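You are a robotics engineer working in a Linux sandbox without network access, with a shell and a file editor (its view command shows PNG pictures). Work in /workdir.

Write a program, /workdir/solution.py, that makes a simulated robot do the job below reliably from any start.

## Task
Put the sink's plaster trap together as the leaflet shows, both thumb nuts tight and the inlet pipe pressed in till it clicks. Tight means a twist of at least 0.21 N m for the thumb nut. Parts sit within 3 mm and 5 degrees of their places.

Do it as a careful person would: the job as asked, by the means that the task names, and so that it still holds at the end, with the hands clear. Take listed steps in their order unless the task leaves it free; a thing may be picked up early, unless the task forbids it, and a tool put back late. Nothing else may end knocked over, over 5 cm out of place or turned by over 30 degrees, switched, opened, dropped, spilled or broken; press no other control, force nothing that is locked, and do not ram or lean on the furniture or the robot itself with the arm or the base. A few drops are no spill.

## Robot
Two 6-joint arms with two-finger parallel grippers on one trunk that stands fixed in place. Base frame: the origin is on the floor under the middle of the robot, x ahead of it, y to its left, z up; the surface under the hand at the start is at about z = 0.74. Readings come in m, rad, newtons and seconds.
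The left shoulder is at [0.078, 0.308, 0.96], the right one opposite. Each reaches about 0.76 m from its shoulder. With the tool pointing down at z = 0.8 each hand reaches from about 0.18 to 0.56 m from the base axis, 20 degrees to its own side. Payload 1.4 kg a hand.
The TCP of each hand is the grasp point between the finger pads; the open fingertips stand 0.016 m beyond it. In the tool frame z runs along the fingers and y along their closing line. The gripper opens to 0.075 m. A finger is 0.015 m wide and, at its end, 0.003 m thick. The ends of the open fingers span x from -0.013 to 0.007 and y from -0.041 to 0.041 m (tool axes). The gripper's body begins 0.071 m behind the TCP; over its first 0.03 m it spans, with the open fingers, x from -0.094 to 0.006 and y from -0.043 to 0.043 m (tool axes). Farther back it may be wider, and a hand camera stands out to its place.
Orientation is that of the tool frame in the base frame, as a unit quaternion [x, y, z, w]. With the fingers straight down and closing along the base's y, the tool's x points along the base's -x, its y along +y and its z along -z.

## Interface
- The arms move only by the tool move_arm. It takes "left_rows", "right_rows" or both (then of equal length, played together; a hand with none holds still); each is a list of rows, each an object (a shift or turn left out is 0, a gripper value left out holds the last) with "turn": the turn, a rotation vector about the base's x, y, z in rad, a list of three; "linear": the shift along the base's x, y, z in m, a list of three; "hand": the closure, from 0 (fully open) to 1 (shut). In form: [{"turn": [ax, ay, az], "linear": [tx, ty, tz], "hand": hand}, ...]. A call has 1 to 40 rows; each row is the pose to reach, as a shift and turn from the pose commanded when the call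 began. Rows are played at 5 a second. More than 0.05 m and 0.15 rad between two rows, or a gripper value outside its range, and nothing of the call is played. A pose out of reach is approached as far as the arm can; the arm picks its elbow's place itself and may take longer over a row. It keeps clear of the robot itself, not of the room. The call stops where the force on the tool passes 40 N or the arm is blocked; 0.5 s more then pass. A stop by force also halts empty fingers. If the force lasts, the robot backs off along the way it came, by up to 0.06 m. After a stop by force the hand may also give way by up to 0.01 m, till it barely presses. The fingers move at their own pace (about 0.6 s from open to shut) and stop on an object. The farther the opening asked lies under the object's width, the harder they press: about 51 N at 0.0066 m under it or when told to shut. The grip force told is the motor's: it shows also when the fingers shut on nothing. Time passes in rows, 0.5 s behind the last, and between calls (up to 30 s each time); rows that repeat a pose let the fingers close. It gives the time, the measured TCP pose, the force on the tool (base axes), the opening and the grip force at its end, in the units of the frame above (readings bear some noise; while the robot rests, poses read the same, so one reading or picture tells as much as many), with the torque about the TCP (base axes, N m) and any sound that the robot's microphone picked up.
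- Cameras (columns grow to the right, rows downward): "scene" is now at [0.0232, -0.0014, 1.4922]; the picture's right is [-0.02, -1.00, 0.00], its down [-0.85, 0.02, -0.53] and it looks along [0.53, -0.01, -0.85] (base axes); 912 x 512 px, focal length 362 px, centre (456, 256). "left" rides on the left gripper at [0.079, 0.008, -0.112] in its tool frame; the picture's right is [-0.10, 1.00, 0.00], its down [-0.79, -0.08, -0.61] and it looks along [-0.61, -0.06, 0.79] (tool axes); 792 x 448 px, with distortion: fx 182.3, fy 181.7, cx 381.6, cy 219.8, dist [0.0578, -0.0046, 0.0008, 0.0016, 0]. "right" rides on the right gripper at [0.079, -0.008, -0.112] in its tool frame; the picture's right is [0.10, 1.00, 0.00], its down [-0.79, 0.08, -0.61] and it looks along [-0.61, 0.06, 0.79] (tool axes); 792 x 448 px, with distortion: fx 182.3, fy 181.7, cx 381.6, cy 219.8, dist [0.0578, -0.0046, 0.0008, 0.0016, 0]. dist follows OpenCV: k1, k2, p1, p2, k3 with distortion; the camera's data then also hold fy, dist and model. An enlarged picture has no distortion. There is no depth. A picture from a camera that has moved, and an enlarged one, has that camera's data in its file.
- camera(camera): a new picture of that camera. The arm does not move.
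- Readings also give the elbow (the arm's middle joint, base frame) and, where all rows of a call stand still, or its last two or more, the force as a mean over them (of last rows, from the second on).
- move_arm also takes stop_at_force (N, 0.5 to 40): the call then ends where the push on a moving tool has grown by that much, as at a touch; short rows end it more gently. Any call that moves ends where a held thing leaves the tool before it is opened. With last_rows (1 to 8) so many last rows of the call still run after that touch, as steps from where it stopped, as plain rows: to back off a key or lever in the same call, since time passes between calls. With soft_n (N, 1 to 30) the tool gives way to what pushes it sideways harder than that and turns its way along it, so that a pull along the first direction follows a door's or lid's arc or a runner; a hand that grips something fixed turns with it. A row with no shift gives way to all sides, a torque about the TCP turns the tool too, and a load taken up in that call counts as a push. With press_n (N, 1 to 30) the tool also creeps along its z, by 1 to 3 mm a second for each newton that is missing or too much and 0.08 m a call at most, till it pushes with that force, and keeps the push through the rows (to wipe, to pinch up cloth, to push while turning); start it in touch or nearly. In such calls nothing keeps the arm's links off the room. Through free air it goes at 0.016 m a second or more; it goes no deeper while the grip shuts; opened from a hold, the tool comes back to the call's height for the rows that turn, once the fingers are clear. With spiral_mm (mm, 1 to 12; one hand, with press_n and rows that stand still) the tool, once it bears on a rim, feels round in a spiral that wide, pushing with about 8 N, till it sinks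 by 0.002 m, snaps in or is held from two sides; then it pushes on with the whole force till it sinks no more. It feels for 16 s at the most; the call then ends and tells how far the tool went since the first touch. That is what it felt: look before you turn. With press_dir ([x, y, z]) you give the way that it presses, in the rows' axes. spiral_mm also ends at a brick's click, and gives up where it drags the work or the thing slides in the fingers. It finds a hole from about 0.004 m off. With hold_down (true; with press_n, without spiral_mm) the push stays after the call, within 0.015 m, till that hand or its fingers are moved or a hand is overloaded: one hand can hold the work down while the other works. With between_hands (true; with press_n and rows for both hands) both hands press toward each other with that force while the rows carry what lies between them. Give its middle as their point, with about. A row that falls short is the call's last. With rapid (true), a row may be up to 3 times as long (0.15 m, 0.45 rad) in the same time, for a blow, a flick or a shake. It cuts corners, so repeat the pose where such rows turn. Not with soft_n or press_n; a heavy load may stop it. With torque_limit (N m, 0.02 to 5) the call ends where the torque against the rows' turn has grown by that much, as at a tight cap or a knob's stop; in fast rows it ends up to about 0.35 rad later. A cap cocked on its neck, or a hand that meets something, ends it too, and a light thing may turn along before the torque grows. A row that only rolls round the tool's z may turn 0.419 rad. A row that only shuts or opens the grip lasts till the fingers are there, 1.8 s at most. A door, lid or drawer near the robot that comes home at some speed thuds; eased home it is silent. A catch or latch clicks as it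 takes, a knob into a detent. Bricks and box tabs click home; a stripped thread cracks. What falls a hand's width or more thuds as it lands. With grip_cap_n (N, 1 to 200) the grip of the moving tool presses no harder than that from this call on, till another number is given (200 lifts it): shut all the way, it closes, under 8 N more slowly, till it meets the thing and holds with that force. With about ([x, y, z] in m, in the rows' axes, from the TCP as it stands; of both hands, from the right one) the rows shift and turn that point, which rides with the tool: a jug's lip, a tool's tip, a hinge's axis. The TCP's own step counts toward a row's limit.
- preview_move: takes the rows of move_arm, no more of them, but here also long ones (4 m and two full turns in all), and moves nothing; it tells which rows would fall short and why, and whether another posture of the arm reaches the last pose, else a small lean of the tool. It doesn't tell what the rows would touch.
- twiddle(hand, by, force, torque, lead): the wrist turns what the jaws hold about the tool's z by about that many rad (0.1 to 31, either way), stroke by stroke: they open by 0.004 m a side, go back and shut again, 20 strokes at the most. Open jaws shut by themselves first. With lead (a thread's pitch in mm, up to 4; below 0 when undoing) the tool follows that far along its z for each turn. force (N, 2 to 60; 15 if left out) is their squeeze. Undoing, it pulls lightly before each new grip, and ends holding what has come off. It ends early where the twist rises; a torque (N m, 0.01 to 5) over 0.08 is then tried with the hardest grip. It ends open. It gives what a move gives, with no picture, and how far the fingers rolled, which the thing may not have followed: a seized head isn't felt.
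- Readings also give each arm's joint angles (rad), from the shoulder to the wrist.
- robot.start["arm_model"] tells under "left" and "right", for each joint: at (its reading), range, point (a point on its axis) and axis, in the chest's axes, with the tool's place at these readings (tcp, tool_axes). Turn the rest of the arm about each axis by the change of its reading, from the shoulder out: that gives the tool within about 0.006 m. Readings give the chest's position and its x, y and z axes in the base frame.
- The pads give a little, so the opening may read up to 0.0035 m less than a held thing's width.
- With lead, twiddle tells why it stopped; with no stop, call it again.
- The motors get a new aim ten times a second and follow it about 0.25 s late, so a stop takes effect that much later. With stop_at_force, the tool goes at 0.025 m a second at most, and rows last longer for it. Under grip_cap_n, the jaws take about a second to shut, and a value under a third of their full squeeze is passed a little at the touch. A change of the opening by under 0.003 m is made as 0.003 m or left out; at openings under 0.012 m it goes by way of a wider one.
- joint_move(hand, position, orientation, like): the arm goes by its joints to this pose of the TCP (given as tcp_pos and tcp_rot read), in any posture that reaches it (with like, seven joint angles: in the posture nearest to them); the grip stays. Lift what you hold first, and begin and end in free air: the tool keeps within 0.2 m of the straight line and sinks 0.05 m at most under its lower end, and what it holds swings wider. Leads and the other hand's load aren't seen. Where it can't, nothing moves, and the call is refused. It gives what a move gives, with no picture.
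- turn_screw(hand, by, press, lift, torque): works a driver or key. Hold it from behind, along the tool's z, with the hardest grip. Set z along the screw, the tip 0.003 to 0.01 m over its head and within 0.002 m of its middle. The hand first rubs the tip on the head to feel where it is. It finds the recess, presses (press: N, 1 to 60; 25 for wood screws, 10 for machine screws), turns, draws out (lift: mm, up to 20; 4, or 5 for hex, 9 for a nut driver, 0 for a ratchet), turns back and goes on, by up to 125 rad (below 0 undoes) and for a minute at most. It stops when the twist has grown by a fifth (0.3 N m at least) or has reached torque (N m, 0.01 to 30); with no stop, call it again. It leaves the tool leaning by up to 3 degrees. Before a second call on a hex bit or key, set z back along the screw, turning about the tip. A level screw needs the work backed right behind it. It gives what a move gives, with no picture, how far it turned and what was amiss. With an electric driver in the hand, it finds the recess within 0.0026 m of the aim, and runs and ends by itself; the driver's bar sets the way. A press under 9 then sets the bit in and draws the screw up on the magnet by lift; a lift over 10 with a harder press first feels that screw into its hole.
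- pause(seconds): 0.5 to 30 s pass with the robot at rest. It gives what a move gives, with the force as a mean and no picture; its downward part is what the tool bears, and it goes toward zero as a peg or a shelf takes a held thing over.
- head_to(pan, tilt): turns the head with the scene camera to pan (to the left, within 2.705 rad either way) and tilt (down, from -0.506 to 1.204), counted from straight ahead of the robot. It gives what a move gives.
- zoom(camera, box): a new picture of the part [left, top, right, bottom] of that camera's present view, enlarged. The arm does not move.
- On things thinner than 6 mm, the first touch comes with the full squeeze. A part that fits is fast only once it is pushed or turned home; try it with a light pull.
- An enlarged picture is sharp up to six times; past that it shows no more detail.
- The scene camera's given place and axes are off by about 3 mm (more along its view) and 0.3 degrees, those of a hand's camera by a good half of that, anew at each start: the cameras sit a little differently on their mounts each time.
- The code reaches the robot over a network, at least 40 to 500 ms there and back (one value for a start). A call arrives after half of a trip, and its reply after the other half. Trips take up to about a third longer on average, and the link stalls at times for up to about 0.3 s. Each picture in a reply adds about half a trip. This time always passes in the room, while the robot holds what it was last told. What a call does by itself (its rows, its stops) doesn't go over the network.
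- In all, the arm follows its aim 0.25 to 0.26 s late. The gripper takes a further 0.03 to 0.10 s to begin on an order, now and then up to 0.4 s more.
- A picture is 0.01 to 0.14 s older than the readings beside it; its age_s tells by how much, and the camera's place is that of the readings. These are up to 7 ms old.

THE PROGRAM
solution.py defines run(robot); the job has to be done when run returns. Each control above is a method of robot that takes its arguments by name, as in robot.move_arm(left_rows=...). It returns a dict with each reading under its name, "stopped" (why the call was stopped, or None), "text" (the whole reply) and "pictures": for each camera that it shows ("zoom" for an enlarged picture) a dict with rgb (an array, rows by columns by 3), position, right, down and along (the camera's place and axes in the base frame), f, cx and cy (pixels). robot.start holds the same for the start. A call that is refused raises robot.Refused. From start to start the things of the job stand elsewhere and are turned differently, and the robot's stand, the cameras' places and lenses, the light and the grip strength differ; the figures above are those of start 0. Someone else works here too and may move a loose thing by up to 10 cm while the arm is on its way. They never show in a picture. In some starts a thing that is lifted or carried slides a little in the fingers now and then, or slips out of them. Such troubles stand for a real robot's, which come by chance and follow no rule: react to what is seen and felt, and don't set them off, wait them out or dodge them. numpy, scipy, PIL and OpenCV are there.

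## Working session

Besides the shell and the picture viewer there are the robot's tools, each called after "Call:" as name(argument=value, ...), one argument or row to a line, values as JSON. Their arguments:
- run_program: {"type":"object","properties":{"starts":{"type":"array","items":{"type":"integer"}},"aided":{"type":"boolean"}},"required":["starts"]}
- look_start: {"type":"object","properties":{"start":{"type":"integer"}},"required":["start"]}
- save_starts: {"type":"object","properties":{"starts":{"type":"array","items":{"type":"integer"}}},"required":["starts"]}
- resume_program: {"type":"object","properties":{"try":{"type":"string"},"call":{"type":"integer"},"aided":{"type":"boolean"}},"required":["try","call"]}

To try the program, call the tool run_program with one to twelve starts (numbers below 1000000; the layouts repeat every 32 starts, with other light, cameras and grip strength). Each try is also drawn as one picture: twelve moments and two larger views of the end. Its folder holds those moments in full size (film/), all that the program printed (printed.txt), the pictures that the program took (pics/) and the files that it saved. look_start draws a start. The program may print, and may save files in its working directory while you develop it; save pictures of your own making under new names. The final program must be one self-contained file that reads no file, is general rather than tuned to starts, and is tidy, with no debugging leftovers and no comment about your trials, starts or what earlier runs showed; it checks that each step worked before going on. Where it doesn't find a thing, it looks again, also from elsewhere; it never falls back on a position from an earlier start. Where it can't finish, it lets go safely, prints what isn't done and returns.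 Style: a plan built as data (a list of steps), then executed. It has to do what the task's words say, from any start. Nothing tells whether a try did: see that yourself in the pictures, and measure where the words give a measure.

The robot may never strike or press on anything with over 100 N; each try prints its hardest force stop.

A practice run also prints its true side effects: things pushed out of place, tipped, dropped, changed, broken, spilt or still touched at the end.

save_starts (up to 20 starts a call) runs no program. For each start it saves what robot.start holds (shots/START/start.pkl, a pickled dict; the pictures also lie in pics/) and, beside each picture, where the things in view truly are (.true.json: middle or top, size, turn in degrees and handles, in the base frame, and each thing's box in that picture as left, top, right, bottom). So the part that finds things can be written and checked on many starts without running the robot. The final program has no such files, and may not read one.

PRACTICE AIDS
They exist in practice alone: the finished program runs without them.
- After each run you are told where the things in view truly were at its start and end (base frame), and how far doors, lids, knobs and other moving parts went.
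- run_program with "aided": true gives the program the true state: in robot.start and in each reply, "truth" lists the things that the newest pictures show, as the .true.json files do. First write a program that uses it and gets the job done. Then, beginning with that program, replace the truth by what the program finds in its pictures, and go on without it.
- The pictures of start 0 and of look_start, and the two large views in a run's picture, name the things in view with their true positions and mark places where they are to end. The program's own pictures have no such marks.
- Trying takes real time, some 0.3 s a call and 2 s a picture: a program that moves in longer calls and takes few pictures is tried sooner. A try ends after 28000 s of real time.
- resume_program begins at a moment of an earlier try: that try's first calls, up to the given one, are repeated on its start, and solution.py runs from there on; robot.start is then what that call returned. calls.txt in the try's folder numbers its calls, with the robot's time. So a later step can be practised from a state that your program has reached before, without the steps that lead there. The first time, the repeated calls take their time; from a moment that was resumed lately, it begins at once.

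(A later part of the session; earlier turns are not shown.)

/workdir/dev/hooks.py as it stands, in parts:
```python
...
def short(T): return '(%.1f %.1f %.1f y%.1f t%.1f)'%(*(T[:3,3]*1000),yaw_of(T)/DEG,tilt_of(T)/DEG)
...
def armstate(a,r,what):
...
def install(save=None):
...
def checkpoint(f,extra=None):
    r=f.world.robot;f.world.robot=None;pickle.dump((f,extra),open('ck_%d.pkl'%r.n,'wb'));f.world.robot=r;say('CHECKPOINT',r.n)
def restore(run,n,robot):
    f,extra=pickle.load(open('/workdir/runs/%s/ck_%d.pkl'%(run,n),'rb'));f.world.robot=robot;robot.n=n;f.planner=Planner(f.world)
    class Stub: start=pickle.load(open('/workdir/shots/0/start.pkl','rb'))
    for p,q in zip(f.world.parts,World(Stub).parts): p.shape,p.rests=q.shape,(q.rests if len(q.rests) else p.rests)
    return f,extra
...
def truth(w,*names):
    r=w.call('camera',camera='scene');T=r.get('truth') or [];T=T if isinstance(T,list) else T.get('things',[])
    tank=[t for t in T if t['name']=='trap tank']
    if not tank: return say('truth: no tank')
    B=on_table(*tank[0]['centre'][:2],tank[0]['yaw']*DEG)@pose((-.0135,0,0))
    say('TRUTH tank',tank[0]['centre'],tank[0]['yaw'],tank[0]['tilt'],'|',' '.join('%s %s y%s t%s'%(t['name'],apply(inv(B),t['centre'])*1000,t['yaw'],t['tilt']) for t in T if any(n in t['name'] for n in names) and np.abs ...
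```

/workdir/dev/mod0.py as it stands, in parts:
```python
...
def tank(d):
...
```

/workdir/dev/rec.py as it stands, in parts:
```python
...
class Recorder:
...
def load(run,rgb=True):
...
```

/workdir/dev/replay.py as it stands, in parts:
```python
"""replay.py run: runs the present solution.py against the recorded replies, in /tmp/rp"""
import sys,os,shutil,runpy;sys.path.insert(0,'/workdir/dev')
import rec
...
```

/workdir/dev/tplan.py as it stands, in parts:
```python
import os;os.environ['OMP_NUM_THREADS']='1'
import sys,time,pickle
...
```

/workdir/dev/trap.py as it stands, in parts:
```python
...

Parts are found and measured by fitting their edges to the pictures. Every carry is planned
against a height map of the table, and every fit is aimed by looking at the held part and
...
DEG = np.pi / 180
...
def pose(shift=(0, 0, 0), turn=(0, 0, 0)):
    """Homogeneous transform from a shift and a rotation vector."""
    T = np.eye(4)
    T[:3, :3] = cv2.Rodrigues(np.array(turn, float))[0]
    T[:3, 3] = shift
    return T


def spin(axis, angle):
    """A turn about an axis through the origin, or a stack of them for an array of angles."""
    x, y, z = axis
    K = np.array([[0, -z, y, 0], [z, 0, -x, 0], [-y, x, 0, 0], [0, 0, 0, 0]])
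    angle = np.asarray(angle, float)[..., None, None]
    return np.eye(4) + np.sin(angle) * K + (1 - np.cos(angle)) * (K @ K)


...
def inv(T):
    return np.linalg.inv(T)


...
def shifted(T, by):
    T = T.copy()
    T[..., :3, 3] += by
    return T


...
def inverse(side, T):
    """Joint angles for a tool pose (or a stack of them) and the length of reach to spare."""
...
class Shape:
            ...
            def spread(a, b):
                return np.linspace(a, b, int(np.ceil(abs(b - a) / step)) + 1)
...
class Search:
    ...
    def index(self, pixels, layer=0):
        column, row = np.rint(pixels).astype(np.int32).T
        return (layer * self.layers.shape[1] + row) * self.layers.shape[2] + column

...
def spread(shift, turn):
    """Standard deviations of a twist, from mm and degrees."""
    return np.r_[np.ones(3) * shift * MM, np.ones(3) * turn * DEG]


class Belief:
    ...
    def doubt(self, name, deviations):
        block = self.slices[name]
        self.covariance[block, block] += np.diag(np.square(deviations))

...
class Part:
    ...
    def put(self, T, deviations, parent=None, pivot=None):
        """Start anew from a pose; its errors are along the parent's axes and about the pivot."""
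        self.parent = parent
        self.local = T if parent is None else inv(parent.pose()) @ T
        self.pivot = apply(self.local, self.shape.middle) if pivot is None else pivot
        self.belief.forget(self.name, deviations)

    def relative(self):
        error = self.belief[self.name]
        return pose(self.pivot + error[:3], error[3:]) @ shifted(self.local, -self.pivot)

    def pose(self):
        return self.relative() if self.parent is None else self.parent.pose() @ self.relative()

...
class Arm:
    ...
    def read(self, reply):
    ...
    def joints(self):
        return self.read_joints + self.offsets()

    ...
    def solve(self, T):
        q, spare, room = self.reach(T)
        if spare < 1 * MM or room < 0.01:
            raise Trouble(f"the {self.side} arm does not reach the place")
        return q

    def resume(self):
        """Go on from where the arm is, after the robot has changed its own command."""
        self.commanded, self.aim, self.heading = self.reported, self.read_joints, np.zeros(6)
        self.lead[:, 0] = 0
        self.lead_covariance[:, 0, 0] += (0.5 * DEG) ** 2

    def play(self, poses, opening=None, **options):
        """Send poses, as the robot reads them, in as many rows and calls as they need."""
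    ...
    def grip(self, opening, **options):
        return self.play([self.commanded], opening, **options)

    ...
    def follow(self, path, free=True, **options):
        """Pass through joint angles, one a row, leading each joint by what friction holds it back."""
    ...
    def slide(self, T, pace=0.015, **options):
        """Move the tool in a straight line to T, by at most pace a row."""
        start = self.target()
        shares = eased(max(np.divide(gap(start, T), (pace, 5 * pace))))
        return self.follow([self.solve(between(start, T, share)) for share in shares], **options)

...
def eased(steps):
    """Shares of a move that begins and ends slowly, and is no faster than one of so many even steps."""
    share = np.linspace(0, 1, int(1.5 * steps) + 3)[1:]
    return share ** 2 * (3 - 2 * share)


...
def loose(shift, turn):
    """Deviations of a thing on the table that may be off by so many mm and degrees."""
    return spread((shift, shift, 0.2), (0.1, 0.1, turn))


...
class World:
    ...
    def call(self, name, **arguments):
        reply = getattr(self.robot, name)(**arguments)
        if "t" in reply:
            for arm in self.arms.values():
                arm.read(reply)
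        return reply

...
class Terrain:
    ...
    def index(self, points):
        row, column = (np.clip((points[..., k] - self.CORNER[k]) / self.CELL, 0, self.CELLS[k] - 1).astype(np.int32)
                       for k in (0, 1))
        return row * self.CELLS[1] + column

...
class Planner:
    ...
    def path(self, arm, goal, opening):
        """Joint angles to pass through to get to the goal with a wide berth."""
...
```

Call:
resume_program(
  try="016_start1",
  call=177,
  aided=true,
)

```text
start 1: the program ran to its end; ended at 410 s after 38 calls; force stops 0; side effects: trap nut1 is still touched; picture: runs/018_start1/film.png
truly, at the start (base frame, m): trap tank middle [0.559, -0.057, 0.792], turned -89.0 degrees; tall blue weir middle [0.5, 0.15, 0.784], turned -90.0 degrees; middle yellow weir middle [0.5, 0.11, 0.779], turned -90.0 degrees; low green weir middle [0.5, 0.19, 0.774], turned -90.0 degrees; strainer basket middle [0.543, -0.284, 0.778], turned 108.0 degrees; trap lid middle [0.381, -0.044, 0.753], turned -92.0 degrees; thumb nut middle [0.509, -0.204, 0.748], turned 101.0 degrees; thumb nut middle [0.312, -0.212, 0.748], turned 162.0 degrees; inlet pipe middle [0.631, -0.254, 0.759], turned 103.0 degrees; brown mailer right front ear middle [0.338, 0.499, 0.741], turned to -0.0 degrees (shut 90.0, open 0.0); yellow pot middle [0.4, 0.352, 0.754], turned -78.0 degrees; brown mailer right inner wall middle [0.411, 0.434, 0.741], turned to 0.0 degrees (shut 90.0, open 0.0); brown mailer right wall top middle [0.411, 0.462, 0.741], turned to 0.0 degrees (shut 90.0, open 0.0); brown mailer right outer wall middle [0.411, 0.491, 0.741], turned to -0.0 degrees (shut 90.0, open 0.0); plaster tablet middle [0.485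, 0.348, 0.75], turned -4.0 degrees; brown mailer front wall middle [0.337, 0.62, 0.741], turned to 0.0 degrees (shut 90.0, open 0.0)
truly, at the end (base frame, m): trap tank middle [0.355, -0.078, 0.794], turned -104.0 degrees; tall blue weir middle [0.364, -0.037, 0.784], turned -104.0 degrees; middle yellow weir middle [0.355, -0.077, 0.779], turned -104.0 degrees; low green weir middle [0.345, -0.117, 0.774], turned -104.0 degrees; strainer basket middle [0.372, -0.005, 0.784], turned 171.0 degrees; trap lid middle [0.359, -0.065, 0.839], turned -104.0 degrees; thumb nut middle [0.509, -0.204, 0.748], turned 101.0 degrees; thumb nut middle [0.297, -0.05, 0.846], turned -155.0 degrees; brown mailer right front ear middle [0.338, 0.499, 0.741], turned to -0.0 degrees (shut 90.0, open 0.0); brown mailer front wall middle [0.337, 0.62, 0.741], turned to 0.0 degrees (shut 90.0, open 0.0); yellow pot middle [0.4, 0.352, 0.754], turned -78.0 degrees; brown mailer right wall top middle [0.411, 0.462, 0.741], turned to 0.0 degrees (shut 90.0, open 0.0); brown mailer right inner wall middle [0.411, 0.434, 0.741], turned to 0.0 degrees (shut 90.0, open 0.0); brown mailer right outer wall middle [0.411, 0.491, 0.741], turned to -0.0 degrees (shut 90.0, open 0.0); brown mailer middle [0.411, 0.62, 0.741], turned -90.0 degrees; brown mailer right back ear middle [0.484, 0.499, 0.741], turned to 0.0 degrees (shut 90.0, open 0.0)
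truly, parts that move: brown mailer right front ear turns from 90 (shut) to 0 (open) degrees: -0 at the start, -0 to -0 on the way, -0 at the end; brown mailer right inner wall turns from 90 (shut) to 0 (open) degrees: 0 at the start, 0 to 0 on the way, 0 at the end; brown mailer right wall top turns from 90 (shut) to 0 (open) degrees: 0 at the start, 0 to 0 on the way, 0 at the end; brown mailer right outer wall turns from 90 (shut) to 0 (open) degrees: -0 at the start, -0 to -0 on the way, -0 at the end; brown mailer front wall turns from 90 (shut) to 0 (open) degrees: 0 at the start, 0 to 0 on the way, 0 at the end; brown mailer right back ear turns from 90 (shut) to 0 (open) degrees: 0 at the start, 0 to 0 on the way, 0 at the end
```

```bash
cd /workdir && tail -n +16 runs/018_start1/log.txt | grep -v "tank: sup" | sed 's/  */ /g' | cut -c1-200
```

```text
 slide #185 r at [ 305.2 -213.4 802.4] err [-0.4 -1.8 -1.5] F [-0.3 0.6 -1.7] w 25.6
 . #186 right first nut: sup 0.80 shown 0.66 d [ 0. -0.7 0.8] r 0.4
go #188 r at [294.5 -47.3 891.2] err [-3.1 -1. -1.2] F [-0.3 -0.7 -0.6] w 25.6 in tank (2.6 -66.2 131.5 y-120.3 t0.6)
. #189 right first nut: sup 0.67 shown 0.63 d [ 0.2 0.4 -1.3] r 0.2
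. #189 right lid: sup 0.48 shown 0.82 d [-0.2 -2.1 1.6] r 0.6
. #189 right lid: sup 0.48 shown 0.81 d [ 0. -2.1 1.5] r 0.9
nut (1.2 -66.6 130.4 y-120.2 t0.2) in hand (-0.7 -0.1 19.6 y-180.0 t179.4) q6 -83
TRUTH tank [0.362, -0.073, 0.792] -104.0 0 | thumb nut [ 0.8 -65. 139. ] y29.0 t1
slide #191 r at [296.1 -45.1 871.5] err [-1. 0.7 1.3] F [-0.1 -0.5 2.1] w 25.6 in tank (-0.2 -65.2 111.5 y-120.1 t0.2)
. #192 scene first nut: none
. #192 scene lid: none
. #193 right first nut: sup 0.63 shown 0.63 d [-0.1 0.5 -1. ] r 0.3
. #193 right lid: sup 0.51 shown 0.79 d [-0.5 -0.8 -0.1] r 1.0
. #193 right tank: none
nut (-0.8 -65.2 111.4 y-119.9 t0.4) in hand (-0.8 -0.1 19.9 y-180.0 t179.5) q6 -83
TRUTH tank [0.362, -0.073, 0.792] -104.0 0 | thumb nut [ -1.3 -64.5 120. ] y29.0 t1
CHECKPOINT 194
shake #195 r at [296.4 -45.4 861.5] err [-0.7 0.4 5.2] F [1. 1.3 0.9] w 25.6 in tank (-0.1 -64.8 101.3 y-119.9 t0.2)
. #196 right first nut: sup 0.64 shown 0.65 d [ 0.1 0.4 -0.1] r 0.5
. #196 right lid: sup 0.49 shown 0.76 d [-0.6 0.2 0.3] r 0.3
. #196 right lid: sup 0.49 shown 0.76 d [-0.6 0.2 0.3] r 0.3
. #196 right tank: none
nut (-0.0 -64.3 101.1 y-119.9 t0.2) in hand (-0.8 -0.2 19.9 y180.0 t179.4) q6 -83
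TRUTH tank [0.362, -0.073, 0.792] -104.0 0 | thumb nut [ -0.6 -63.3 110. ] y29.0 t1
CHECKPOINT 197
roll #198 r at [294.9 -47.6 854.5] err [-0.7 -1.5 -1.2] F [-2.6 -3.9 -0.9] w 25.6 in tank (2.3 -64.6 94.3 y179.9 t0.6) [0.07, 0.11, 0.03]
. #199 right first nut: sup 0.72 shown 0.66 d [0.6 0.4 0.2] r 0.5
. #199 right lid: sup 0.61 shown 0.74 d [-0.5 -2.3 0.3] r 0.7
nut (0.5 -64.7 94.2 y-179.8 t0.7) in hand (-0.9 -0.2 19.8 y180.0 t179.3) q6 -27
TRUTH tank [0.362, -0.073, 0.792] -104.0 0 | thumb nut [ -0.4 -64.3 103. ] y-31.0 t0
roll #201 r at [294.9 -45.8 854.4] err [-0.2 0.2 -0.9] F [4.2 3. 0. ] w 25.3 in tank (0.9 -64.4 94.3 y119.7 t0.4) [-0.02, -0.07, 0.08]
. #202 right first nut: sup 0.79 shown 0.61 d [0.7 0.3 0.4] r 0.2
. #202 right lid: sup 0.55 shown 0.38 d [ 0. -0.8 0.3] r 0.4
nut (0.5 -64.5 94.0 y119.9 t0.6) in hand (-1.0 -0.2 19.5 y180.0 t179.0) q6 27
TRUTH tank [0.362, -0.073, 0.792] -104.0 0 | thumb nut [ -0.4 -64.3 103. ] y-93.0 t0
roll #204 r at [295. -45.3 853.8] err [-0.8 -0.9 -1.3] F [2.2 1.6 1.4] w 25.3 in tank (1.6 -64.3 93.9 y60.0 t0.2) [0.05, -0.01, 0.04]
. #205 right first nut: sup 0.73 shown 0.61 d [0.4 0.3 0.2] r 0.2
. #205 right lid: sup 0.50 shown 0.52 d [-0.2 -0.9 -0.6] r 0.2
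nut (0.9 -64.3 94.4 y60.1 t0.2) in hand (-1.0 -0.2 19.4 y-180.0 t179.0) q6 84
TRUTH tank [0.361, -0.073, 0.792] -104.0 0 | thumb nut [ -0.6 -63.3 102. ] y-154.0 t0
CHECKPOINT 206
slide #207 r at [293.5 -45.8 854.7] err [-2.1 -1.8 -9. ] F [ 0.3 1.2 -6.6] w 25.3 in tank (2.4 -65.7 95.0 y59.7 t0.6)
. #208 right first nut: sup 0.72 shown 0.63 d [0.6 0.1 0.3] r 0.2
. #208 right lid: sup 0.49 shown 0.51 d [-1.4 -1.1 0.4] r 0.4
. #208 right lid: sup 0.49 shown 0.51 d [-1.4 -1.1 0.4] r 0.4
nut (1.1 -64.7 94.6 y59.7 t0.4) in hand (-1.0 -0.0 19.4 y-180.0 t179.0) q6 84
TRUTH tank [0.361, -0.074, 0.792] -104.0 0 | thumb nut [ 0.6 -64. 103. ] y-154.0 t0
slide #210 r at [292.5 -47.3 855.4] err [ -2.8 -3.1 -11.4] F [-2.4 -1.1 -7.5] w 25.3 in tank (4.3 -66.3 95.7 y59.7 t1.3)
. #211 right first nut: sup 0.71 shown 0.61 d [0. 0. 1.] r 0.8
. #211 right lid: sup 0.47 shown 0.51 d [-2.9 -2.4 0.8] r 0.9
. #211 right lid: sup 0.49 shown 0.51 d [-3. -2.4 0.8] r 1.1
nut (1.6 -64.6 95.1 y59.7 t0.8) in hand (-0.8 0.1 19.1 y-180.0 t178.8) q6 84
TRUTH tank [0.358, -0.075, 0.793] -104.0 1 | thumb nut [ 0.6 -64. 104. ] y-155.0 t1
slide #213 r at [291.5 -48. 857.2] err [ -3.6 -3.3 -12.3] F [ 1.1 0.9 -6.3] w 25.3 in tank (5.1 -67.3 97.8 y59.6 t1.6)
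. #214 right first nut: sup 0.73 shown 0.61 d [ 0.7 -0.1 0.4] r 0.9
. #214 right lid: sup 0.41 shown 0.51 d [-2.5 -2.5 1.2] r 0.8
. #214 right lid: sup 0.49 shown 0.51 d [-3.4 -2.8 2. ] r 1.2
nut (4.9 -67.2 97.9 y59.9 t1.6) in hand (-0.9 0.3 19.3 y-179.9 t178.7) q6 84
TRUTH tank [0.355, -0.078, 0.794] -104.0 2 | thumb nut [ 0.4 -63.1 106. ] y-155.0 t2
```

```bash
cd /workdir
cat > solution.py <<'E'
import os;os.environ['OMP_NUM_THREADS']='1'
import sys; sys.path.insert(0,'/workdir/dev')
from trap import *
import rec,hooks,time,traceback
RESUME=('018_start1',206)
def run(robot):
    sys.stdout=open('log.txt','w',buffering=1);os.mkdir('ov');hooks.install('ov');robot=rec.Recorder(robot)
    f,hop=hooks.restore(*RESUME,robot);w=f.world
    try:
        arm,part,step=hop.arm,hop.part,hop.step
        def look():
            w.belief.doubt('tank',loose(3,3));w.belief.doubt(part.name,spread((0,0,2),0))
            w.look(arm.side,[w.lid,f.tank,part]);print('nut',hooks.short(part.relative()),'tool',hooks.short(inv(f.tank.pose())@arm.pose()@spin(Y,np.pi)),'q6 %.0f'%(arm.joints()[5]/DEG));hooks.truth(w,'nut')
        arm.held=None;part.put(f.tank.pose()@shifted(hop.goal,Z*.006),spread((.3,.3,1),.3),f.tank)
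        for k in range(7):
            r=w.call('twiddle',hand=arm.side,by=3.14 if k<2 else 9,force=15,lead=1.0,torque=.3)
            print({k:v for k,v in r.items() if k in('right_torque','right_mean force','right_grip_width') or not k.startswith(('left','right','text','chest','truth','head','pictures'))})
            arm.resume();look();hooks.checkpoint(f,hop)
            if r['stopped']: break
    except Exception: traceback.print_exc(file=sys.stdout)
E
```

```text
(no output)
```

Call:
resume_program(
  try="018_start1",
  call=206,
  aided=true,
)

```text
start 1: the program ran to its end; ended at 437 s after 3 calls; force stops 0; side effects: trap nut1 is still touched; picture: runs/019_start1/film.png
truly, at the start (base frame, m): trap tank middle [0.559, -0.057, 0.792], turned -89.0 degrees; tall blue weir middle [0.5, 0.15, 0.784], turned -90.0 degrees; middle yellow weir middle [0.5, 0.11, 0.779], turned -90.0 degrees; low green weir middle [0.5, 0.19, 0.774], turned -90.0 degrees; strainer basket middle [0.543, -0.284, 0.778], turned 108.0 degrees; trap lid middle [0.381, -0.044, 0.753], turned -92.0 degrees; thumb nut middle [0.509, -0.204, 0.748], turned 101.0 degrees; thumb nut middle [0.312, -0.212, 0.748], turned 162.0 degrees; inlet pipe middle [0.631, -0.254, 0.759], turned 103.0 degrees; brown mailer right front ear middle [0.338, 0.499, 0.741], turned to -0.0 degrees (shut 90.0, open 0.0); yellow pot middle [0.4, 0.352, 0.754], turned -78.0 degrees; brown mailer right inner wall middle [0.411, 0.434, 0.741], turned to 0.0 degrees (shut 90.0, open 0.0); brown mailer right wall top middle [0.411, 0.462, 0.741], turned to 0.0 degrees (shut 90.0, open 0.0); brown mailer right outer wall middle [0.411, 0.491, 0.741], turned to -0.0 degrees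 (shut 90.0, open 0.0); plaster tablet middle [0.485, 0.348, 0.75], turned -4.0 degrees; brown mailer front wall middle [0.337, 0.62, 0.741], turned to 0.0 degrees (shut 90.0, open 0.0)
truly, at the end (base frame, m): trap tank middle [0.36, -0.073, 0.792], turned -103.0 degrees; tall blue weir middle [0.37, -0.032, 0.782], turned -103.0 degrees; middle yellow weir middle [0.361, -0.072, 0.777], turned -104.0 degrees; low green weir middle [0.352, -0.113, 0.772], turned -103.0 degrees; strainer basket middle [0.377, 0.0, 0.782], turned 171.0 degrees; trap lid middle [0.362, -0.06, 0.838], turned -103.0 degrees; thumb nut middle [0.301, -0.045, 0.842], turned -153.0 degrees; inlet pipe middle [0.631, -0.254, 0.759], turned 103.0 degrees; brown mailer right front ear middle [0.338, 0.499, 0.741], turned to -0.0 degrees (shut 90.0, open 0.0); brown mailer front wall middle [0.337, 0.62, 0.741], turned to 0.0 degrees (shut 90.0, open 0.0); yellow pot middle [0.4, 0.352, 0.754], turned -78.0 degrees; brown mailer right wall top middle [0.411, 0.462, 0.741], turned to 0.0 degrees (shut 90.0, open 0.0); brown mailer right inner wall middle [0.411, 0.434, 0.741], turned to 0.0 degrees (shut 90.0, open 0.0); brown mailer right outer wall middle [0.411, 0.491, 0.741], turned to -0.0 degrees (shut 90.0, open 0.0); brown mailer middle [0.411, 0.62, 0.741], turned -90.0 degrees; brown mailer right back ear middle [0.484, 0.499, 0.741], turned to 0.0 degrees (shut 90.0, open 0.0)
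truly, parts that move: brown mailer right front ear turns from 90 (shut) to 0 (open) degrees: -0 at the start, -0 to -0 on the way, -0 at the end; brown mailer right inner wall turns from 90 (shut) to 0 (open) degrees: 0 at the start, 0 to 0 on the way, 0 at the end; brown mailer right wall top turns from 90 (shut) to 0 (open) degrees: 0 at the start, 0 to 0 on the way, 0 at the end; brown mailer right outer wall turns from 90 (shut) to 0 (open) degrees: -0 at the start, -0 to -0 on the way, -0 at the end; brown mailer front wall turns from 90 (shut) to 0 (open) degrees: 0 at the start, 0 to 0 on the way, 0 at the end; brown mailer right back ear turns from 90 (shut) to 0 (open) degrees: 0 at the start, 0 to 0 on the way, 0 at the end
```

```bash
cd /workdir && grep -v "^\. #" runs/019_start1/log.txt | sed 's/  */ /g' | cut -c1-400
```

```text
{'stopped': 'the grip shut on nothing', 't': 436.4, 'right_mean force': [1.93, 1.08, -0.68], 'right_torque': [-0.05, 0.18, -0.01], 'right_grip_width': 0.0294, 'fingers rolled': 0.017, 'strokes': 1}
nut (0.4 -64.3 95.3 y150.0 t0.1) tool (1.1 -65.8 105.0 y30.6 t1.1) q6 113
TRUTH tank [0.36, -0.073, 0.792] -103.0 0 | thumb nut [ -0.5 -63.8 102. ] y-153.0 t0
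CHECKPOINT 209
```

```bash
cd /workdir && tail -5 runs/019_start1/calls.txt; sed -n 190,194p runs/017_start1/calls.txt; ls runs/019_start1/film; cd dev; python3 - <<'E'
import rec
L=rec.load('/workdir/runs/019_start1');print([l for l in L[1][2]['text'].split('\n') if not l.startswith(('left','chest','truth'))])
E
```

```text
205 404.3 s zoom
206 404.8 s camera
207 436.4 s twiddle
208 436.5 s zoom
209 437.0 s camera
190 384.7 s zoom
191 389.0 s move_arm
192 389.1 s zoom
193 411.6 s twiddle
194 411.7 s zoom
00_362s.png
01_384s.png
02_384s.png
03_404s.png
04_404s.png
05_405s.png
06_405s.png
07_436s.png
08_436s.png
09_437s.png
10_437s.png
11_437s.png
['t: 436.4', 'right_tcp_pos: [0.3033, -0.047, 0.8455]', 'right_tcp_rot: [0.633, 0.774, 0.008, -0.007]', 'right_wrist_force: [1.9, 1.1, -0.4]', 'right_mean force: [1.93, 1.08, -0.68]', 'right_torque: [-0.05, 0.18, -0.01]', 'right_grip_width: 0.0294', 'right_grasp_force: 10.7', 'right_joint angles: [0.686, 0.33, 0.0, 1.998, 0.799, 1.553, 2.056]', 'right_elbow: [0.142, -0.2331, 1.2101]', 'head pan, tilt: [-0.002, 1.0]', 'fingers rolled: 0.017', 'strokes: 1', 'stopped: the grip shut on nothing']
```

View /workdir/runs/019_start1/film.png

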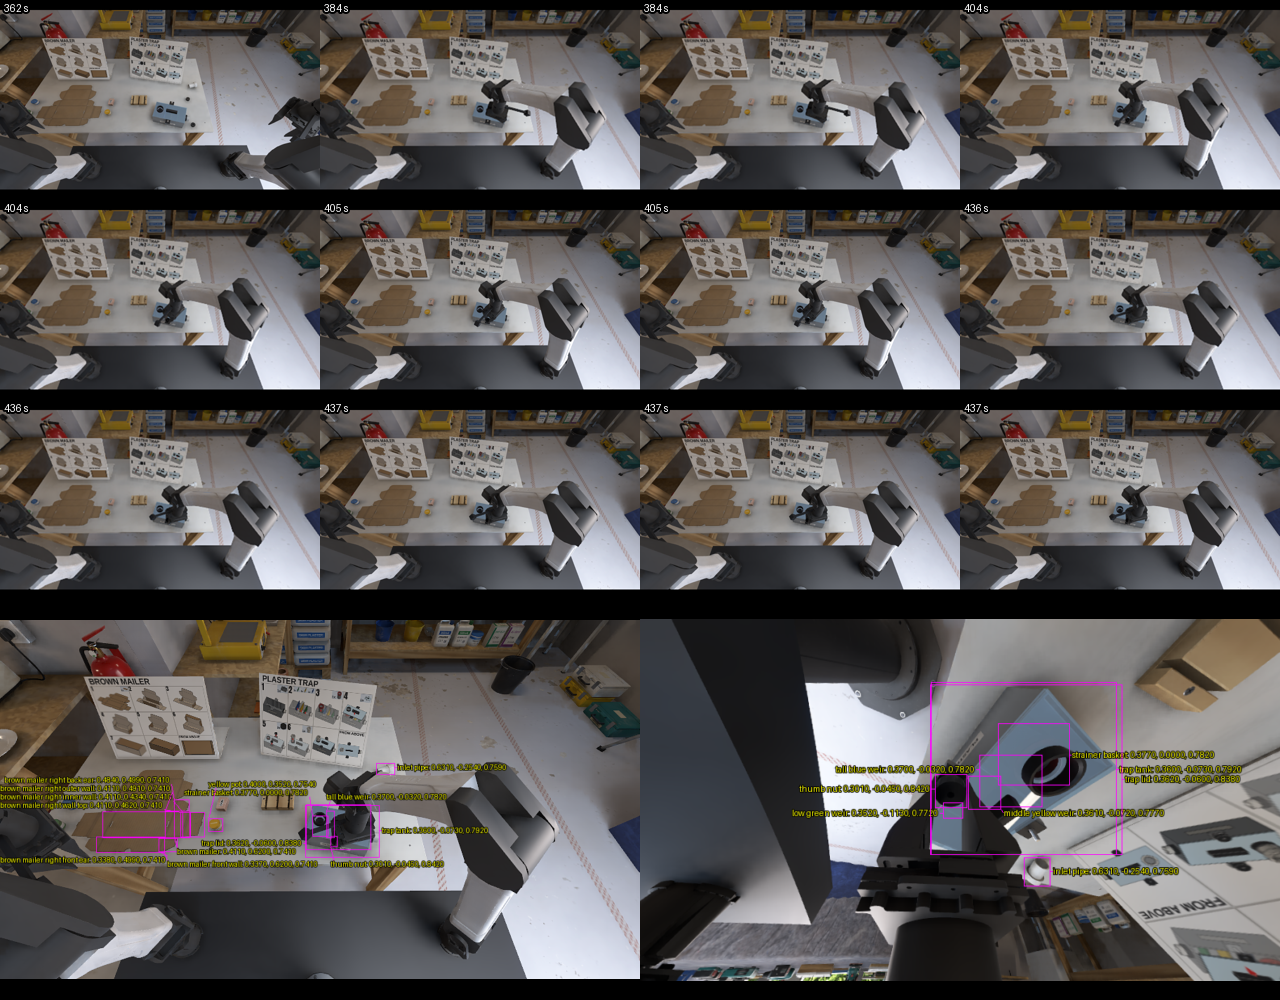

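```bash
cd /workdir && cat > solution.py <<'E'
import os;os.environ['OMP_NUM_THREADS']='1'
import sys; sys.path.insert(0,'/workdir/dev')
from trap import *
import rec,hooks,time,traceback
RESUME=('018_start1',206)
def run(robot):
    sys.stdout=open('log.txt','w',buffering=1);os.mkdir('ov');hooks.install('ov');robot=rec.Recorder(robot)
    f,hop=hooks.restore(*RESUME,robot);w=f.world
    try:
        arm,part,step=hop.arm,hop.part,hop.step
        tq=lambda r:'tq %.2f %.2f %.2f'%tuple(r['right_torque'])
        def look():
            w.belief.doubt('tank',loose(1,1));w.belief.doubt(part.name,spread((0,0,1),0))
            w.look(arm.side,[w.lid,f.tank,part]);print('nut',hooks.short(part.relative()),'tool',hooks.short(inv(f.tank.pose())@arm.pose()@spin(Y,np.pi)),'q6 %.0f'%(arm.joints()[5]/DEG));hooks.truth(w,'nut')
        arm.held=None;part.put(f.tank.pose()@shifted(hop.goal,Z*.006),spread((.3,.3,1),.3),f.tank)
        def tool(a,dz=0): return f.tank.pose()@shifted(hop.goal,Z*(.022+dz))@spin(Z,-a*DEG)@spin(Y,np.pi)@pose(X*.001)
        def roll(a,b,dz=0,**k):
            r=arm.follow([arm.solve(tool(a+(b-a)*s,dz)) for s in eased(abs(b-a)/10)],free=False,**k);print(hooks.armstate(arm,r,'roll'),tq(r),r['t']);return r
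        a=90
        for k in range(16):
            arm.grip(.04);roll(a,-90);look();arm.slide(tool(-90),free=False);arm.grip(0);hooks.checkpoint(f,hop)
            r=roll(-90,90,-.003,torque_limit=.2);a=90
            if r['stopped']: print(r['text'].split('\n')[-3:]);look();break
        r=arm.play([arm.commanded]*3);print(hooks.armstate(arm,r,'still'),tq(r))
        hooks.checkpoint(f,hop)
        for k in range(10):
            r=arm.play([arm.commanded@spin(Z,2*DEG)]*3);print(hooks.armstate(arm,r,'nudge'),tq(r),'behind',(inverse(arm.side,arm.commanded)[0]-arm.read_joints)/DEG);hooks.truth(w,'nut')
    except Exception: traceback.print_exc(file=sys.stdout)
E
```

```text
(no output)
```

Call:
resume_program(
  try="018_start1",
  call=206,
  aided=true,
)

```text
start 1: the program ran to its end; ended at 436 s after 30 calls; force stops 0; side effects: trap nut1 is still touched; picture: runs/020_start1/film.png
truly, at the start (base frame, m): trap tank middle [0.559, -0.057, 0.792], turned -89.0 degrees; tall blue weir middle [0.5, 0.15, 0.784], turned -90.0 degrees; middle yellow weir middle [0.5, 0.11, 0.779], turned -90.0 degrees; low green weir middle [0.5, 0.19, 0.774], turned -90.0 degrees; strainer basket middle [0.543, -0.284, 0.778], turned 108.0 degrees; trap lid middle [0.381, -0.044, 0.753], turned -92.0 degrees; thumb nut middle [0.509, -0.204, 0.748], turned 101.0 degrees; thumb nut middle [0.312, -0.212, 0.748], turned 162.0 degrees; inlet pipe middle [0.631, -0.254, 0.759], turned 103.0 degrees; brown mailer right front ear middle [0.338, 0.499, 0.741], turned to -0.0 degrees (shut 90.0, open 0.0); yellow pot middle [0.4, 0.352, 0.754], turned -78.0 degrees; brown mailer right inner wall middle [0.411, 0.434, 0.741], turned to 0.0 degrees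 (shut 90.0, open 0.0); brown mailer right wall top middle [0.411, 0.462, 0.741], turned to 0.0 degrees (shut 90.0, open 0.0); brown mailer right outer wall middle [0.411, 0.491, 0.741], turned to -0.0 degrees (shut 90.0, open 0.0); plaster tablet middle [0.485, 0.348, 0.75], turned -4.0 degrees; brown mailer front wall middle [0.337, 0.62, 0.741], turned to 0.0 degrees (shut 90.0, open 0.0)
truly, at the end (base frame, m): trap tank middle [0.361, -0.073, 0.792], turned -104.0 degrees; tall blue weir middle [0.37, -0.032, 0.782], turned -104.0 degrees; middle yellow weir middle [0.361, -0.072, 0.777], turned -104.0 degrees; low green weir middle [0.351, -0.112, 0.772], turned -104.0 degrees; strainer basket middle [0.378, 0.0, 0.782], turned 170.0 degrees; trap lid middle [0.363, -0.06, 0.838], turned -104.0 degrees; thumb nut middle [0.302, -0.044, 0.843], turned 177.0 degrees; inlet pipe middle [0.631, -0.254, 0.759], turned 103.0 degrees; brown mailer right front ear middle [0.338, 0.499, 0.741], turned to -0.0 degrees (shut 90.0, open 0.0); brown mailer front wall middle [0.337, 0.62, 0.741], turned to 0.0 degrees (shut 90.0, open 0.0); yellow pot middle [0.4, 0.352, 0.754], turned -78.0 degrees; brown mailer right wall top middle [0.411, 0.462, 0.741], turned to 0.0 degrees (shut 90.0, open 0.0); brown mailer right inner wall middle [0.411, 0.434, 0.741], turned to 0.0 degrees (shut 90.0, open 0.0); brown mailer right outer wall middle [0.411, 0.491, 0.741], turned to -0.0 degrees (shut 90.0, open 0.0); brown mailer middle [0.411, 0.62, 0.741], turned -90.0 degrees; brown mailer right back ear middle [0.484, 0.499, 0.741], turned to 0.0 degrees (shut 90.0, open 0.0)
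truly, parts that move: brown mailer right front ear turns from 90 (shut) to 0 (open) degrees: -0 at the start, -0 to -0 on the way, -0 at the end; brown mailer right inner wall turns from 90 (shut) to 0 (open) degrees: 0 at the start, 0 to 0 on the way, 0 at the end; brown mailer right wall top turns from 90 (shut) to 0 (open) degrees: 0 at the start, 0 to 0 on the way, 0 at the end; brown mailer right outer wall turns from 90 (shut) to 0 (open) degrees: -0 at the start, -0 to -0 on the way, -0 at the end; brown mailer front wall turns from 90 (shut) to 0 (open) degrees: 0 at the start, 0 to 0 on the way, 0 at the end; brown mailer right back ear turns from 90 (shut) to 0 (open) degrees: 0 at the start, 0 to 0 on the way, 0 at the end
```

```bash
cd /workdir && grep -v "^\. #\|^grip\|^slide" runs/020_start1/log.txt | sed 's/  */ /g' | cut -c1-200
```

```text
roll #208 r at [295.5 -45. 848.6] err [-1.7 1.2 -1.5] F [1.5 2.2 0.3] w 40.3 tq -0.04 -0.01 -0.04 414.7
nut (0.1 -64.0 94.3 y150.0 t0.2) tool (0.3 -62.9 107.8 y-120.5 t0.8) q6 -83
TRUTH tank [0.361, -0.073, 0.792] -104.0 0 | thumb nut [ -0.6 -63.3 102. ] y-154.0 t0
CHECKPOINT 212
roll #213 r at [296. -45.9 849.4] err [0. 0. 0.] F [-0.3 0.9 0.9] w 25.3 STOP stopped in row 5 (right hand): the torque grew by the amount asked; the commanded pose is now the measured one tq 0.05 -0.
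['chest axes: [[1.0, 0.0, 0.0], [0.0, 1.0, 0.0], [0.0, 0.0, 1.0]]', 'head pan, tilt: [-0.002, 1.0]', 'stopped in row 5 (right hand): the torque grew by the amount asked; the commanded pose is now the 
nut (0.1 -64.0 94.4 y150.0 t0.3) tool (0.6 -63.8 109.3 y-127.4 t0.1) q6 -75
TRUTH tank [0.361, -0.073, 0.792] -104.0 0 | thumb nut [ -0.6 -63.3 102. ] y-163.0 t0
still #216 r at [295.6 -45.6 849.5] err [ 0.1 -0.1 0. ] F [-0.4 0.8 0.8] w 25.3 tq 0.10 -0.33 0.00
CHECKPOINT 216
nudge #217 r at [295.5 -46. 849.6] err [ 0. -0.5 0. ] F [-1.2 -1.5 0.5] w 25.3 tq 0.11 -0.33 0.05 behind [-0. 0.3 -0.5 0.3 0. 1.1]
TRUTH tank [0.361, -0.073, 0.792] -104.0 0 | thumb nut [ -0.6 -63.3 103. ] y-164.0 t0
nudge #219 r at [295.6 -46.1 849.7] err [ 0.1 -0.5 0.1] F [-2.8 -2. -0.3] w 25.3 tq 0.10 -0.28 0.04 behind [-0. 0.4 -0.5 0.3 0. 1.4]
TRUTH tank [0.361, -0.073, 0.792] -104.0 0 | thumb nut [ -0.6 -63.3 103. ] y-166.0 t0
nudge #221 r at [295.6 -46.1 849.7] err [ 0.1 -0.5 0.1] F [-1.6 -1.4 -1.3] w 25.3 tq 0.06 -0.24 0.07 behind [-0.1 0.5 -0.7 0.6 -0.1 0.9]
TRUTH tank [0.361, -0.072, 0.792] -104.0 0 | thumb nut [ 0.4 -63.1 103. ] y-168.0 t0
nudge #223 r at [295.4 -46.6 849.8] err [-0.2 -1. 0.2] F [-2. -0.9 -0.1] w 25.3 tq 0.01 -0.05 0.06 behind [-0.1 0.7 -1. 0.7 -0.1 1.4]
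TRUTH tank [0.361, -0.073, 0.792] -104.0 0 | thumb nut [ -0.6 -63.3 103. ] y-170.0 t0
nudge #225 r at [295. -46.2 849.7] err [-0.5 -0.6 0.1] F [-2.2 -3. 0.6] w 25.3 tq -0.08 0.11 0.06 behind [-0.2 0.7 -1. 0.9 -0.1 0.9]
TRUTH tank [0.361, -0.072, 0.792] -104.0 0 | thumb nut [ 0.6 -64. 102. ] y-173.0 t0
nudge #227 r at [295.3 -46.3 849.6] err [-0.3 -0.6 0. ] F [-1.8 -1.2 0.3] w 25.3 tq -0.06 0.02 0.03 behind [-0.1 0.5 -0.7 0.5 -0. 0.9]
TRUTH tank [0.361, -0.072, 0.792] -104.0 0 | thumb nut [ 0.6 -64. 102. ] y-175.0 t0
nudge #229 r at [295. -46.1 849.6] err [-0.7 -0.4 -0. ] F [-1.3 -1.7 -0.5] w 25.3 tq -0.04 -0.03 0.08 behind [-0.2 0.5 -0.8 0.6 -0. 1.1]
TRUTH tank [0.361, -0.072, 0.792] -104.0 0 | thumb nut [ 0.6 -64. 102. ] y-177.0 t0
nudge #231 r at [295. -46.1 849.7] err [-0.6 -0.4 0.1] F [-1.8 -1.5 1. ] w 25.3 tq 0.02 -0.03 0.08 behind [-0.3 0.3 -0.5 0.3 -0.1 1. ]
TRUTH tank [0.361, -0.072, 0.792] -104.0 0 | thumb nut [ -0.4 -64.3 102. ] y-179.0 t0
nudge #233 r at [294.3 -46.2 849.8] err [-1.3 -0.6 0.1] F [-2.9 -1.1 -1. ] w 25.3 tq -0.01 -0.13 0.05 behind [-0.3 0.6 -0.7 0.4 0.1 1.1]
TRUTH tank [0.361, -0.072, 0.792] -104.0 0 | thumb nut [ 0.6 -64. 102. ] y179.0 t0
nudge #235 r at [294.3 -46.4 849.7] err [-1.3 -0.7 0.1] F [-2.2 -0.6 -0.7] w 25.3 tq -0.12 -0.27 0.07 behind [-0.3 0.6 -0.8 0.5 0.1 1.2]
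TRUTH tank [0.361, -0.073, 0.792] -104.0 0 | thumb nut [ -0.4 -64.3 102. ] y177.0 t0
```

```bash
cd /workdir && python3 - <<'E'
s=open('solution.py').read()
a=s.index("        a=90\n");b=s.index("    except Exception")
s=s[:a]+'''        a=90
        for k in range(60):
            gapz=part.relative()[2,3]-.088;half=90 if gapz>.0016 else 35
            arm.grip(.04);roll(a,-half);look();arm.slide(tool(-half),free=False);arm.grip(0);hooks.checkpoint(f,hop)
            r=roll(-half,half,-.003,**({} if half==90 else dict(torque_limit=.25)));a=half
            part.local[2,3]-=half/180*.001
            if r['stopped']: look();break
        r=arm.play([arm.commanded]*3);print(hooks.armstate(arm,r,'still'),tq(r))
        hooks.checkpoint(f,hop)
        for k in range(12):
            r=arm.play([arm.commanded@spin(Z,2*DEG)]*3);print(hooks.armstate(arm,r,'nudge'),tq(r),'behind',(inverse(arm.side,arm.commanded)[0]-arm.read_joints)/DEG);hooks.truth(w,'nut')
'''+s[b:]
open('solution.py','w').write(s)
E
```

```text
(no output)
```

Call:
resume_program(
  try="018_start1",
  call=206,
  aided=true,
)

```text
start 1: the program ran to its end; ended at 672 s after 111 calls; force stops 0; side effects: trap nut1 is still touched; picture: runs/021_start1/film.png
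truly, at the start (base frame, m): trap tank middle [0.559, -0.057, 0.792], turned -89.0 degrees; tall blue weir middle [0.5, 0.15, 0.784], turned -90.0 degrees; middle yellow weir middle [0.5, 0.11, 0.779], turned -90.0 degrees; low green weir middle [0.5, 0.19, 0.774], turned -90.0 degrees; strainer basket middle [0.543, -0.284, 0.778], turned 108.0 degrees; trap lid middle [0.381, -0.044, 0.753], turned -92.0 degrees; thumb nut middle [0.509, -0.204, 0.748], turned 101.0 degrees; thumb nut middle [0.312, -0.212, 0.748], turned 162.0 degrees; inlet pipe middle [0.631, -0.254, 0.759], turned 103.0 degrees; brown mailer right front ear middle [0.338, 0.499, 0.741], turned to -0.0 degrees (shut 90.0, open 0.0); yellow pot middle [0.4, 0.352, 0.754], turned -78.0 degrees; brown mailer right inner wall middle [0.411, 0.434, 0.741], turned to 0.0 degrees (shut 90.0, open 0.0); brown mailer right wall top middle [0.411, 0.462, 0.741], turned to 0.0 degrees (shut 90.0, open 0.0); brown mailer right outer wall middle [0.411, 0.491, 0.741], turned to -0.0 degrees (shut 90.0, open 0.0); plaster tablet middle [0.485, 0.348, 0.75], turned -4.0 degrees; brown mailer front wall middle [0.337, 0.62, 0.741], turned to 0.0 degrees (shut 90.0, open 0.0)
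truly, at the end (base frame, m): trap tank middle [0.318, -0.096, 0.792], turned -146.0 degrees; tall blue weir middle [0.353, -0.073, 0.782], turned -146.0 degrees; middle yellow weir middle [0.318, -0.096, 0.777], turned -146.0 degrees; low green weir middle [0.284, -0.119, 0.772], turned -146.0 degrees; strainer basket middle [0.38, -0.054, 0.782], turned 129.0 degrees; trap lid middle [0.328, -0.088, 0.838], turned -146.0 degrees; thumb nut middle [0.509, -0.204, 0.748], turned 101.0 degrees; thumb nut middle [0.293, -0.035, 0.837], turned -65.0 degrees; inlet pipe middle [0.631, -0.254, 0.759], turned 103.0 degrees; brown mailer right front ear middle [0.338, 0.499, 0.741], turned to -0.0 degrees (shut 90.0, open 0.0); brown mailer front wall middle [0.337, 0.62, 0.741], turned to 0.0 degrees (shut 90.0, open 0.0); yellow pot middle [0.4, 0.352, 0.754], turned -78.0 degrees; brown mailer right wall top middle [0.411, 0.462, 0.741], turned to 0.0 degrees (shut 90.0, open 0.0); brown mailer right inner wall middle [0.411, 0.434, 0.741], turned to 0.0 degrees (shut 90.0, open 0.0); brown mailer right outer wall middle [0.411, 0.491, 0.741], turned to -0.0 degrees (shut 90.0, open 0.0); brown mailer middle [0.411, 0.62, 0.741], turned -90.0 degrees
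truly, parts that move: brown mailer right front ear turns from 90 (shut) to 0 (open) degrees: -0 at the start, -0 to -0 on the way, -0 at the end; brown mailer right inner wall turns from 90 (shut) to 0 (open) degrees: 0 at the start, 0 to 0 on the way, 0 at the end; brown mailer right wall top turns from 90 (shut) to 0 (open) degrees: 0 at the start, 0 to 0 on the way, 0 at the end; brown mailer right outer wall turns from 90 (shut) to 0 (open) degrees: -0 at the start, -0 to -0 on the way, -0 at the end; brown mailer front wall turns from 90 (shut) to 0 (open) degrees: 0 at the start, 0 to 0 on the way, 0 at the end; brown mailer right back ear turns from 90 (shut) to 0 (open) degrees: 0 at the start, 0 to 0 on the way, 0 at the end
```

```bash
cd /workdir && grep -v "^\. #\|^grip\|^slide\|w 40" runs/021_start1/log.txt | sed 's/  */ /g; s/stopped in row\( [0-9]*\).*measured one/\1/; s/ r at \[[^]]*\]//; s/tool (.*//; s/TRUTH tank//; s/thumb nut//' | tr '\n' ' ' | sed 's/roll #/\n#/g; s/nudge/\nn/g; s/CHECKPOINT/ck/g' | cut -c1-200
```

```text
nut (0.1 -64.0 94.4 y150.0 t0.2)   [0.361, -0.073, 0.792] -104.0 0 |  [ -0.6 -63.3 102. ] y-154.0 t0 ck 212 
#213 err [ 0.2 -1.3 0.7] F [1.7 2.4 0.1] w 25.3 tq 0.04 -0.04 0.01 426.1 nut (0.1 -64.0 94.0 y150.0 t0.3)   [0.361, -0.072, 0.792] -104.0 0 |  [ 0.6 -64. 102. ] y25.0 t0 ck 219 
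#220 err [-0.5 0.4 1.7] F [1.5 2.1 0.5] w 25.0 tq 0.14 -0.24 -0.02 447.0 nut (0.1 -64.0 93.6 y150.0 t0.4)   [0.36, -0.072, 0.792] -104.0 0 |  [ -0.6 -63.3 101. ] y-155.0 t0 ck 226 
#227 err [ 0.4 -1.2 2.1] F [2.3 2.3 1.5] w 25.0 tq -0.04 0.13 0.06 468.0 nut (0.1 -64.0 93.2 y150.0 t0.5)   [0.36, -0.071, 0.792] -104.0 0 |  [ 0.6 -64. 101. ] y25.0 t0 ck 233 
#234 err [-0.5 0.3 0.8] F [2.8 2.9 0.4] w 25.3 tq -0.17 0.23 0.08 488.9 nut (0.1 -64.0 92.8 y150.0 t0.5)   [0.359, -0.07, 0.792] -104.0 0 |  [ -0.4 -64.3 100. ] y-155.0 t0 ck 240 
#241 err [-2.2 0.6 1.5] F [2.1 3.8 1. ] w 25.0 tq -0.04 -0.04 0.04 509.9 nut (0.1 -64.0 92.3 y150.0 t0.6)   [0.357, -0.07, 0.792] -104.0 0 |  [ -0.4 -64.3 100. ] y25.0 t0 ck 247 
#248 err [-1.2 -0.4 1.2] F [ 2.1 2.4 -0.2] w 25.0 tq -0.10 0.29 0.09 530.9 nut (0.2 -64.0 91.8 y150.0 t0.6)   [0.356, -0.069, 0.792] -104.0 0 |  [ 0.6 -64. 99. ] y-156.0 t0 ck 254 
#255 err [-1.5 -0.4 1.5] F [0.8 1.2 2.1] w 25.0 tq -0.40 0.26 0.04 551.9 nut (0.2 -64.0 91.3 y150.0 t0.6)   [0.355, -0.068, 0.792] -103.0 0 |  [ -0.5 -63.8 99. ] y24.0 t0 ck 261 
#262 err [-2.5 0.7 1.3] F [3.8 4.7 2. ] w 25.0 tq -0.36 0.22 0.03 572.9 nut (0.2 -63.9 90.8 y150.0 t0.7)   [0.353, -0.066, 0.792] -102.0 0 |  [ -0.6 -63.3 98. ] y-156.0 t0 ck 268 
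#269 err [-1.1 0.5 1.7] F [1.4 3.5 1.9] w 25.0 tq -0.39 0.11 0.09 593.8 nut (0.2 -63.9 90.3 y150.0 t0.7)   [0.352, -0.065, 0.792] -102.0 0 |  [ -0.4 -64.3 98. ] y25.0 t0 ck 275 
#276 err [-2. -0.3 1.6] F [3.4 2.9 0.8] w 25.0 tq -0.20 0.20 0.05 614.9 nut (0.2 -63.9 89.7 y150.0 t0.7)   [0.35, -0.064, 0.792] -102.0 0 |  [ -0.4 -64.3 97. ] y-155.0 t0 ck 282 
#283 err [-1.8 1.2 1.4] F [2. 4.7 0.8] w 25.0 tq -0.45 0.24 0.05 636.0 nut (0.2 -63.9 89.4 y150.0 t0.7)   [0.348, -0.062, 0.792] -102.0 0 |  [ 0.3 -63.1 97. ] y26.0 t0 ck 289 
#290 err [0. 0. 0.] F [-1.5 -1.8 -0.5] w 26.2 STOP  16 tq 0.34 -0.08 -0.09 653.4 nut (0.2 -63.9 88.7 y150.0 t0.6)   [0.336, -0.084, 0.792] -127.0 0 |  [ 0.2 -63.8 97. ] y-42.0 t0 still #293 err [-0. 0
n #294 err [0.8 0.2 0.2] F [3.4 2.2 0.7] w 26.2 tq -0.02 0.00 0.23 behind [-0. -0.2 0.4 -0.1 0.1 1.5]  [0.336, -0.084, 0.792] -128.0 0 |  [ 1.4 -64.1 97. ] y-43.0 t0 
n #296 err [0.6 1.2 0.2] F [2. 0.3 1.1] w 26.2 tq 0.00 0.05 0.19 behind [-0.2 -0.4 0.6 -0.2 0.1 1.7]  [0.334, -0.084, 0.792] -129.0 0 |  [ 0.4 -63.3 97. ] y-44.0 t0 
n #298 err [0.7 1.8 0. ] F [1.8 2.5 1.1] w 26.2 tq -0.04 0.12 0.20 behind [-0.3 -0.4 0.8 -0.1 -0. 2. ]  [0.333, -0.085, 0.792] -131.0 0 |  [ 0.5 -64.3 97. ] y-46.0 t0 
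n #300 err [1.1 1.9 0. ] F [1.6 2.3 1. ] w 26.2 tq -0.11 -0.01 0.21 behind [-0.2 -0.6 1. -0.3 0. 1.7]  [0.331, -0.086, 0.792] -133.0 0 |  [ 0.7 -63.9 97. ] y-48.0 t0 
n #302 err [1.5 1.6 0.1] F [2.6 3.3 2.5] w 26.2 tq -0.12 0.06 0.19 behind [-0.2 -0.5 0.8 -0.1 -0.1 1.8]  [0.33, -0.088, 0.792] -135.0 0 |  [ 0.1 -64.3 97. ] y-50.0 t0 
n #304 err [1.9 1.4 0.1] F [3.8 3.4 2. ] w 26.2 tq -0.25 0.07 0.23 behind [-0.1 -0.6 1.1 -0.3 -0.2 1.9]  [0.328, -0.089, 0.792] -136.0 0 |  [ -0.2 -63.2 97. ] y-52.0 t0 
n #306 err [1.2 1.9 0.1] F [2.5 2.9 1.2] w 26.2 tq -0.02 -0.01 0.23 behind [-0.3 -0.6 1. -0.2 -0.3 1.8]  [0.326, -0.09, 0.792] -138.0 0 |  [ -0.1 -64.4 97. ] y-54.0 t0 
n #308 err [1. 0.5 0.1] F [1.1 0.7 1.3] w 26.2 tq -0.01 0.03 0.20 behind [-0.2 -0.4 0.7 -0.1 -0.3 2. ]  [0.324, -0.092, 0.792] -140.0 0 |  [ 0.6 -63.6 97. ] y-56.0 t0 
n #310 err [1.3 0.2 0.2] F [3. 2.6 1.3] w 26.2 tq -0.15 0.05 0.21 behind [-0. -0.4 0.8 -0.2 -0.2 1.7]  [0.322, -0.094, 0.792] -142.0 0 |  [ -0.8 -63.7 97. ] y-58.0 t0 
n #312 err [ 1.5 -0.4 -0. ] F [3.2 2.7 1.9] w 26.2 tq -0.17 0.08 0.22 behind [ 0.1 -0.4 0.7 -0.1 -0.2 1.8]  [0.321, -0.096, 0.792] -144.0 0 |  [ 0.1 -64.4 97. ] y-60.0 t0 
n #314 err [1.5 0.1 0.1] F [ 4. 4.1 -0.4] w 26.2 tq -0.35 0.04 0.14 behind [ 0. -0.4 0.8 -0.2 -0.2 1.6]  [0.319, -0.096, 0.792] -146.0 0 |  [ 0.1 -64.6 97. ] y-63.0 t0 
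n #316 err [ 0.7 0.1 -0.1] F [ 3.3 3.6 -0.3] w 26.2 tq -0.22 0.03 0.10 behind [-0. -0.4 0.7 -0.2 -0.3 1.3]  [0.318, -0.096, 0.792] -146.0 0 |  [ 0.1 -64.6 97. ] y-65.0 t0 
```

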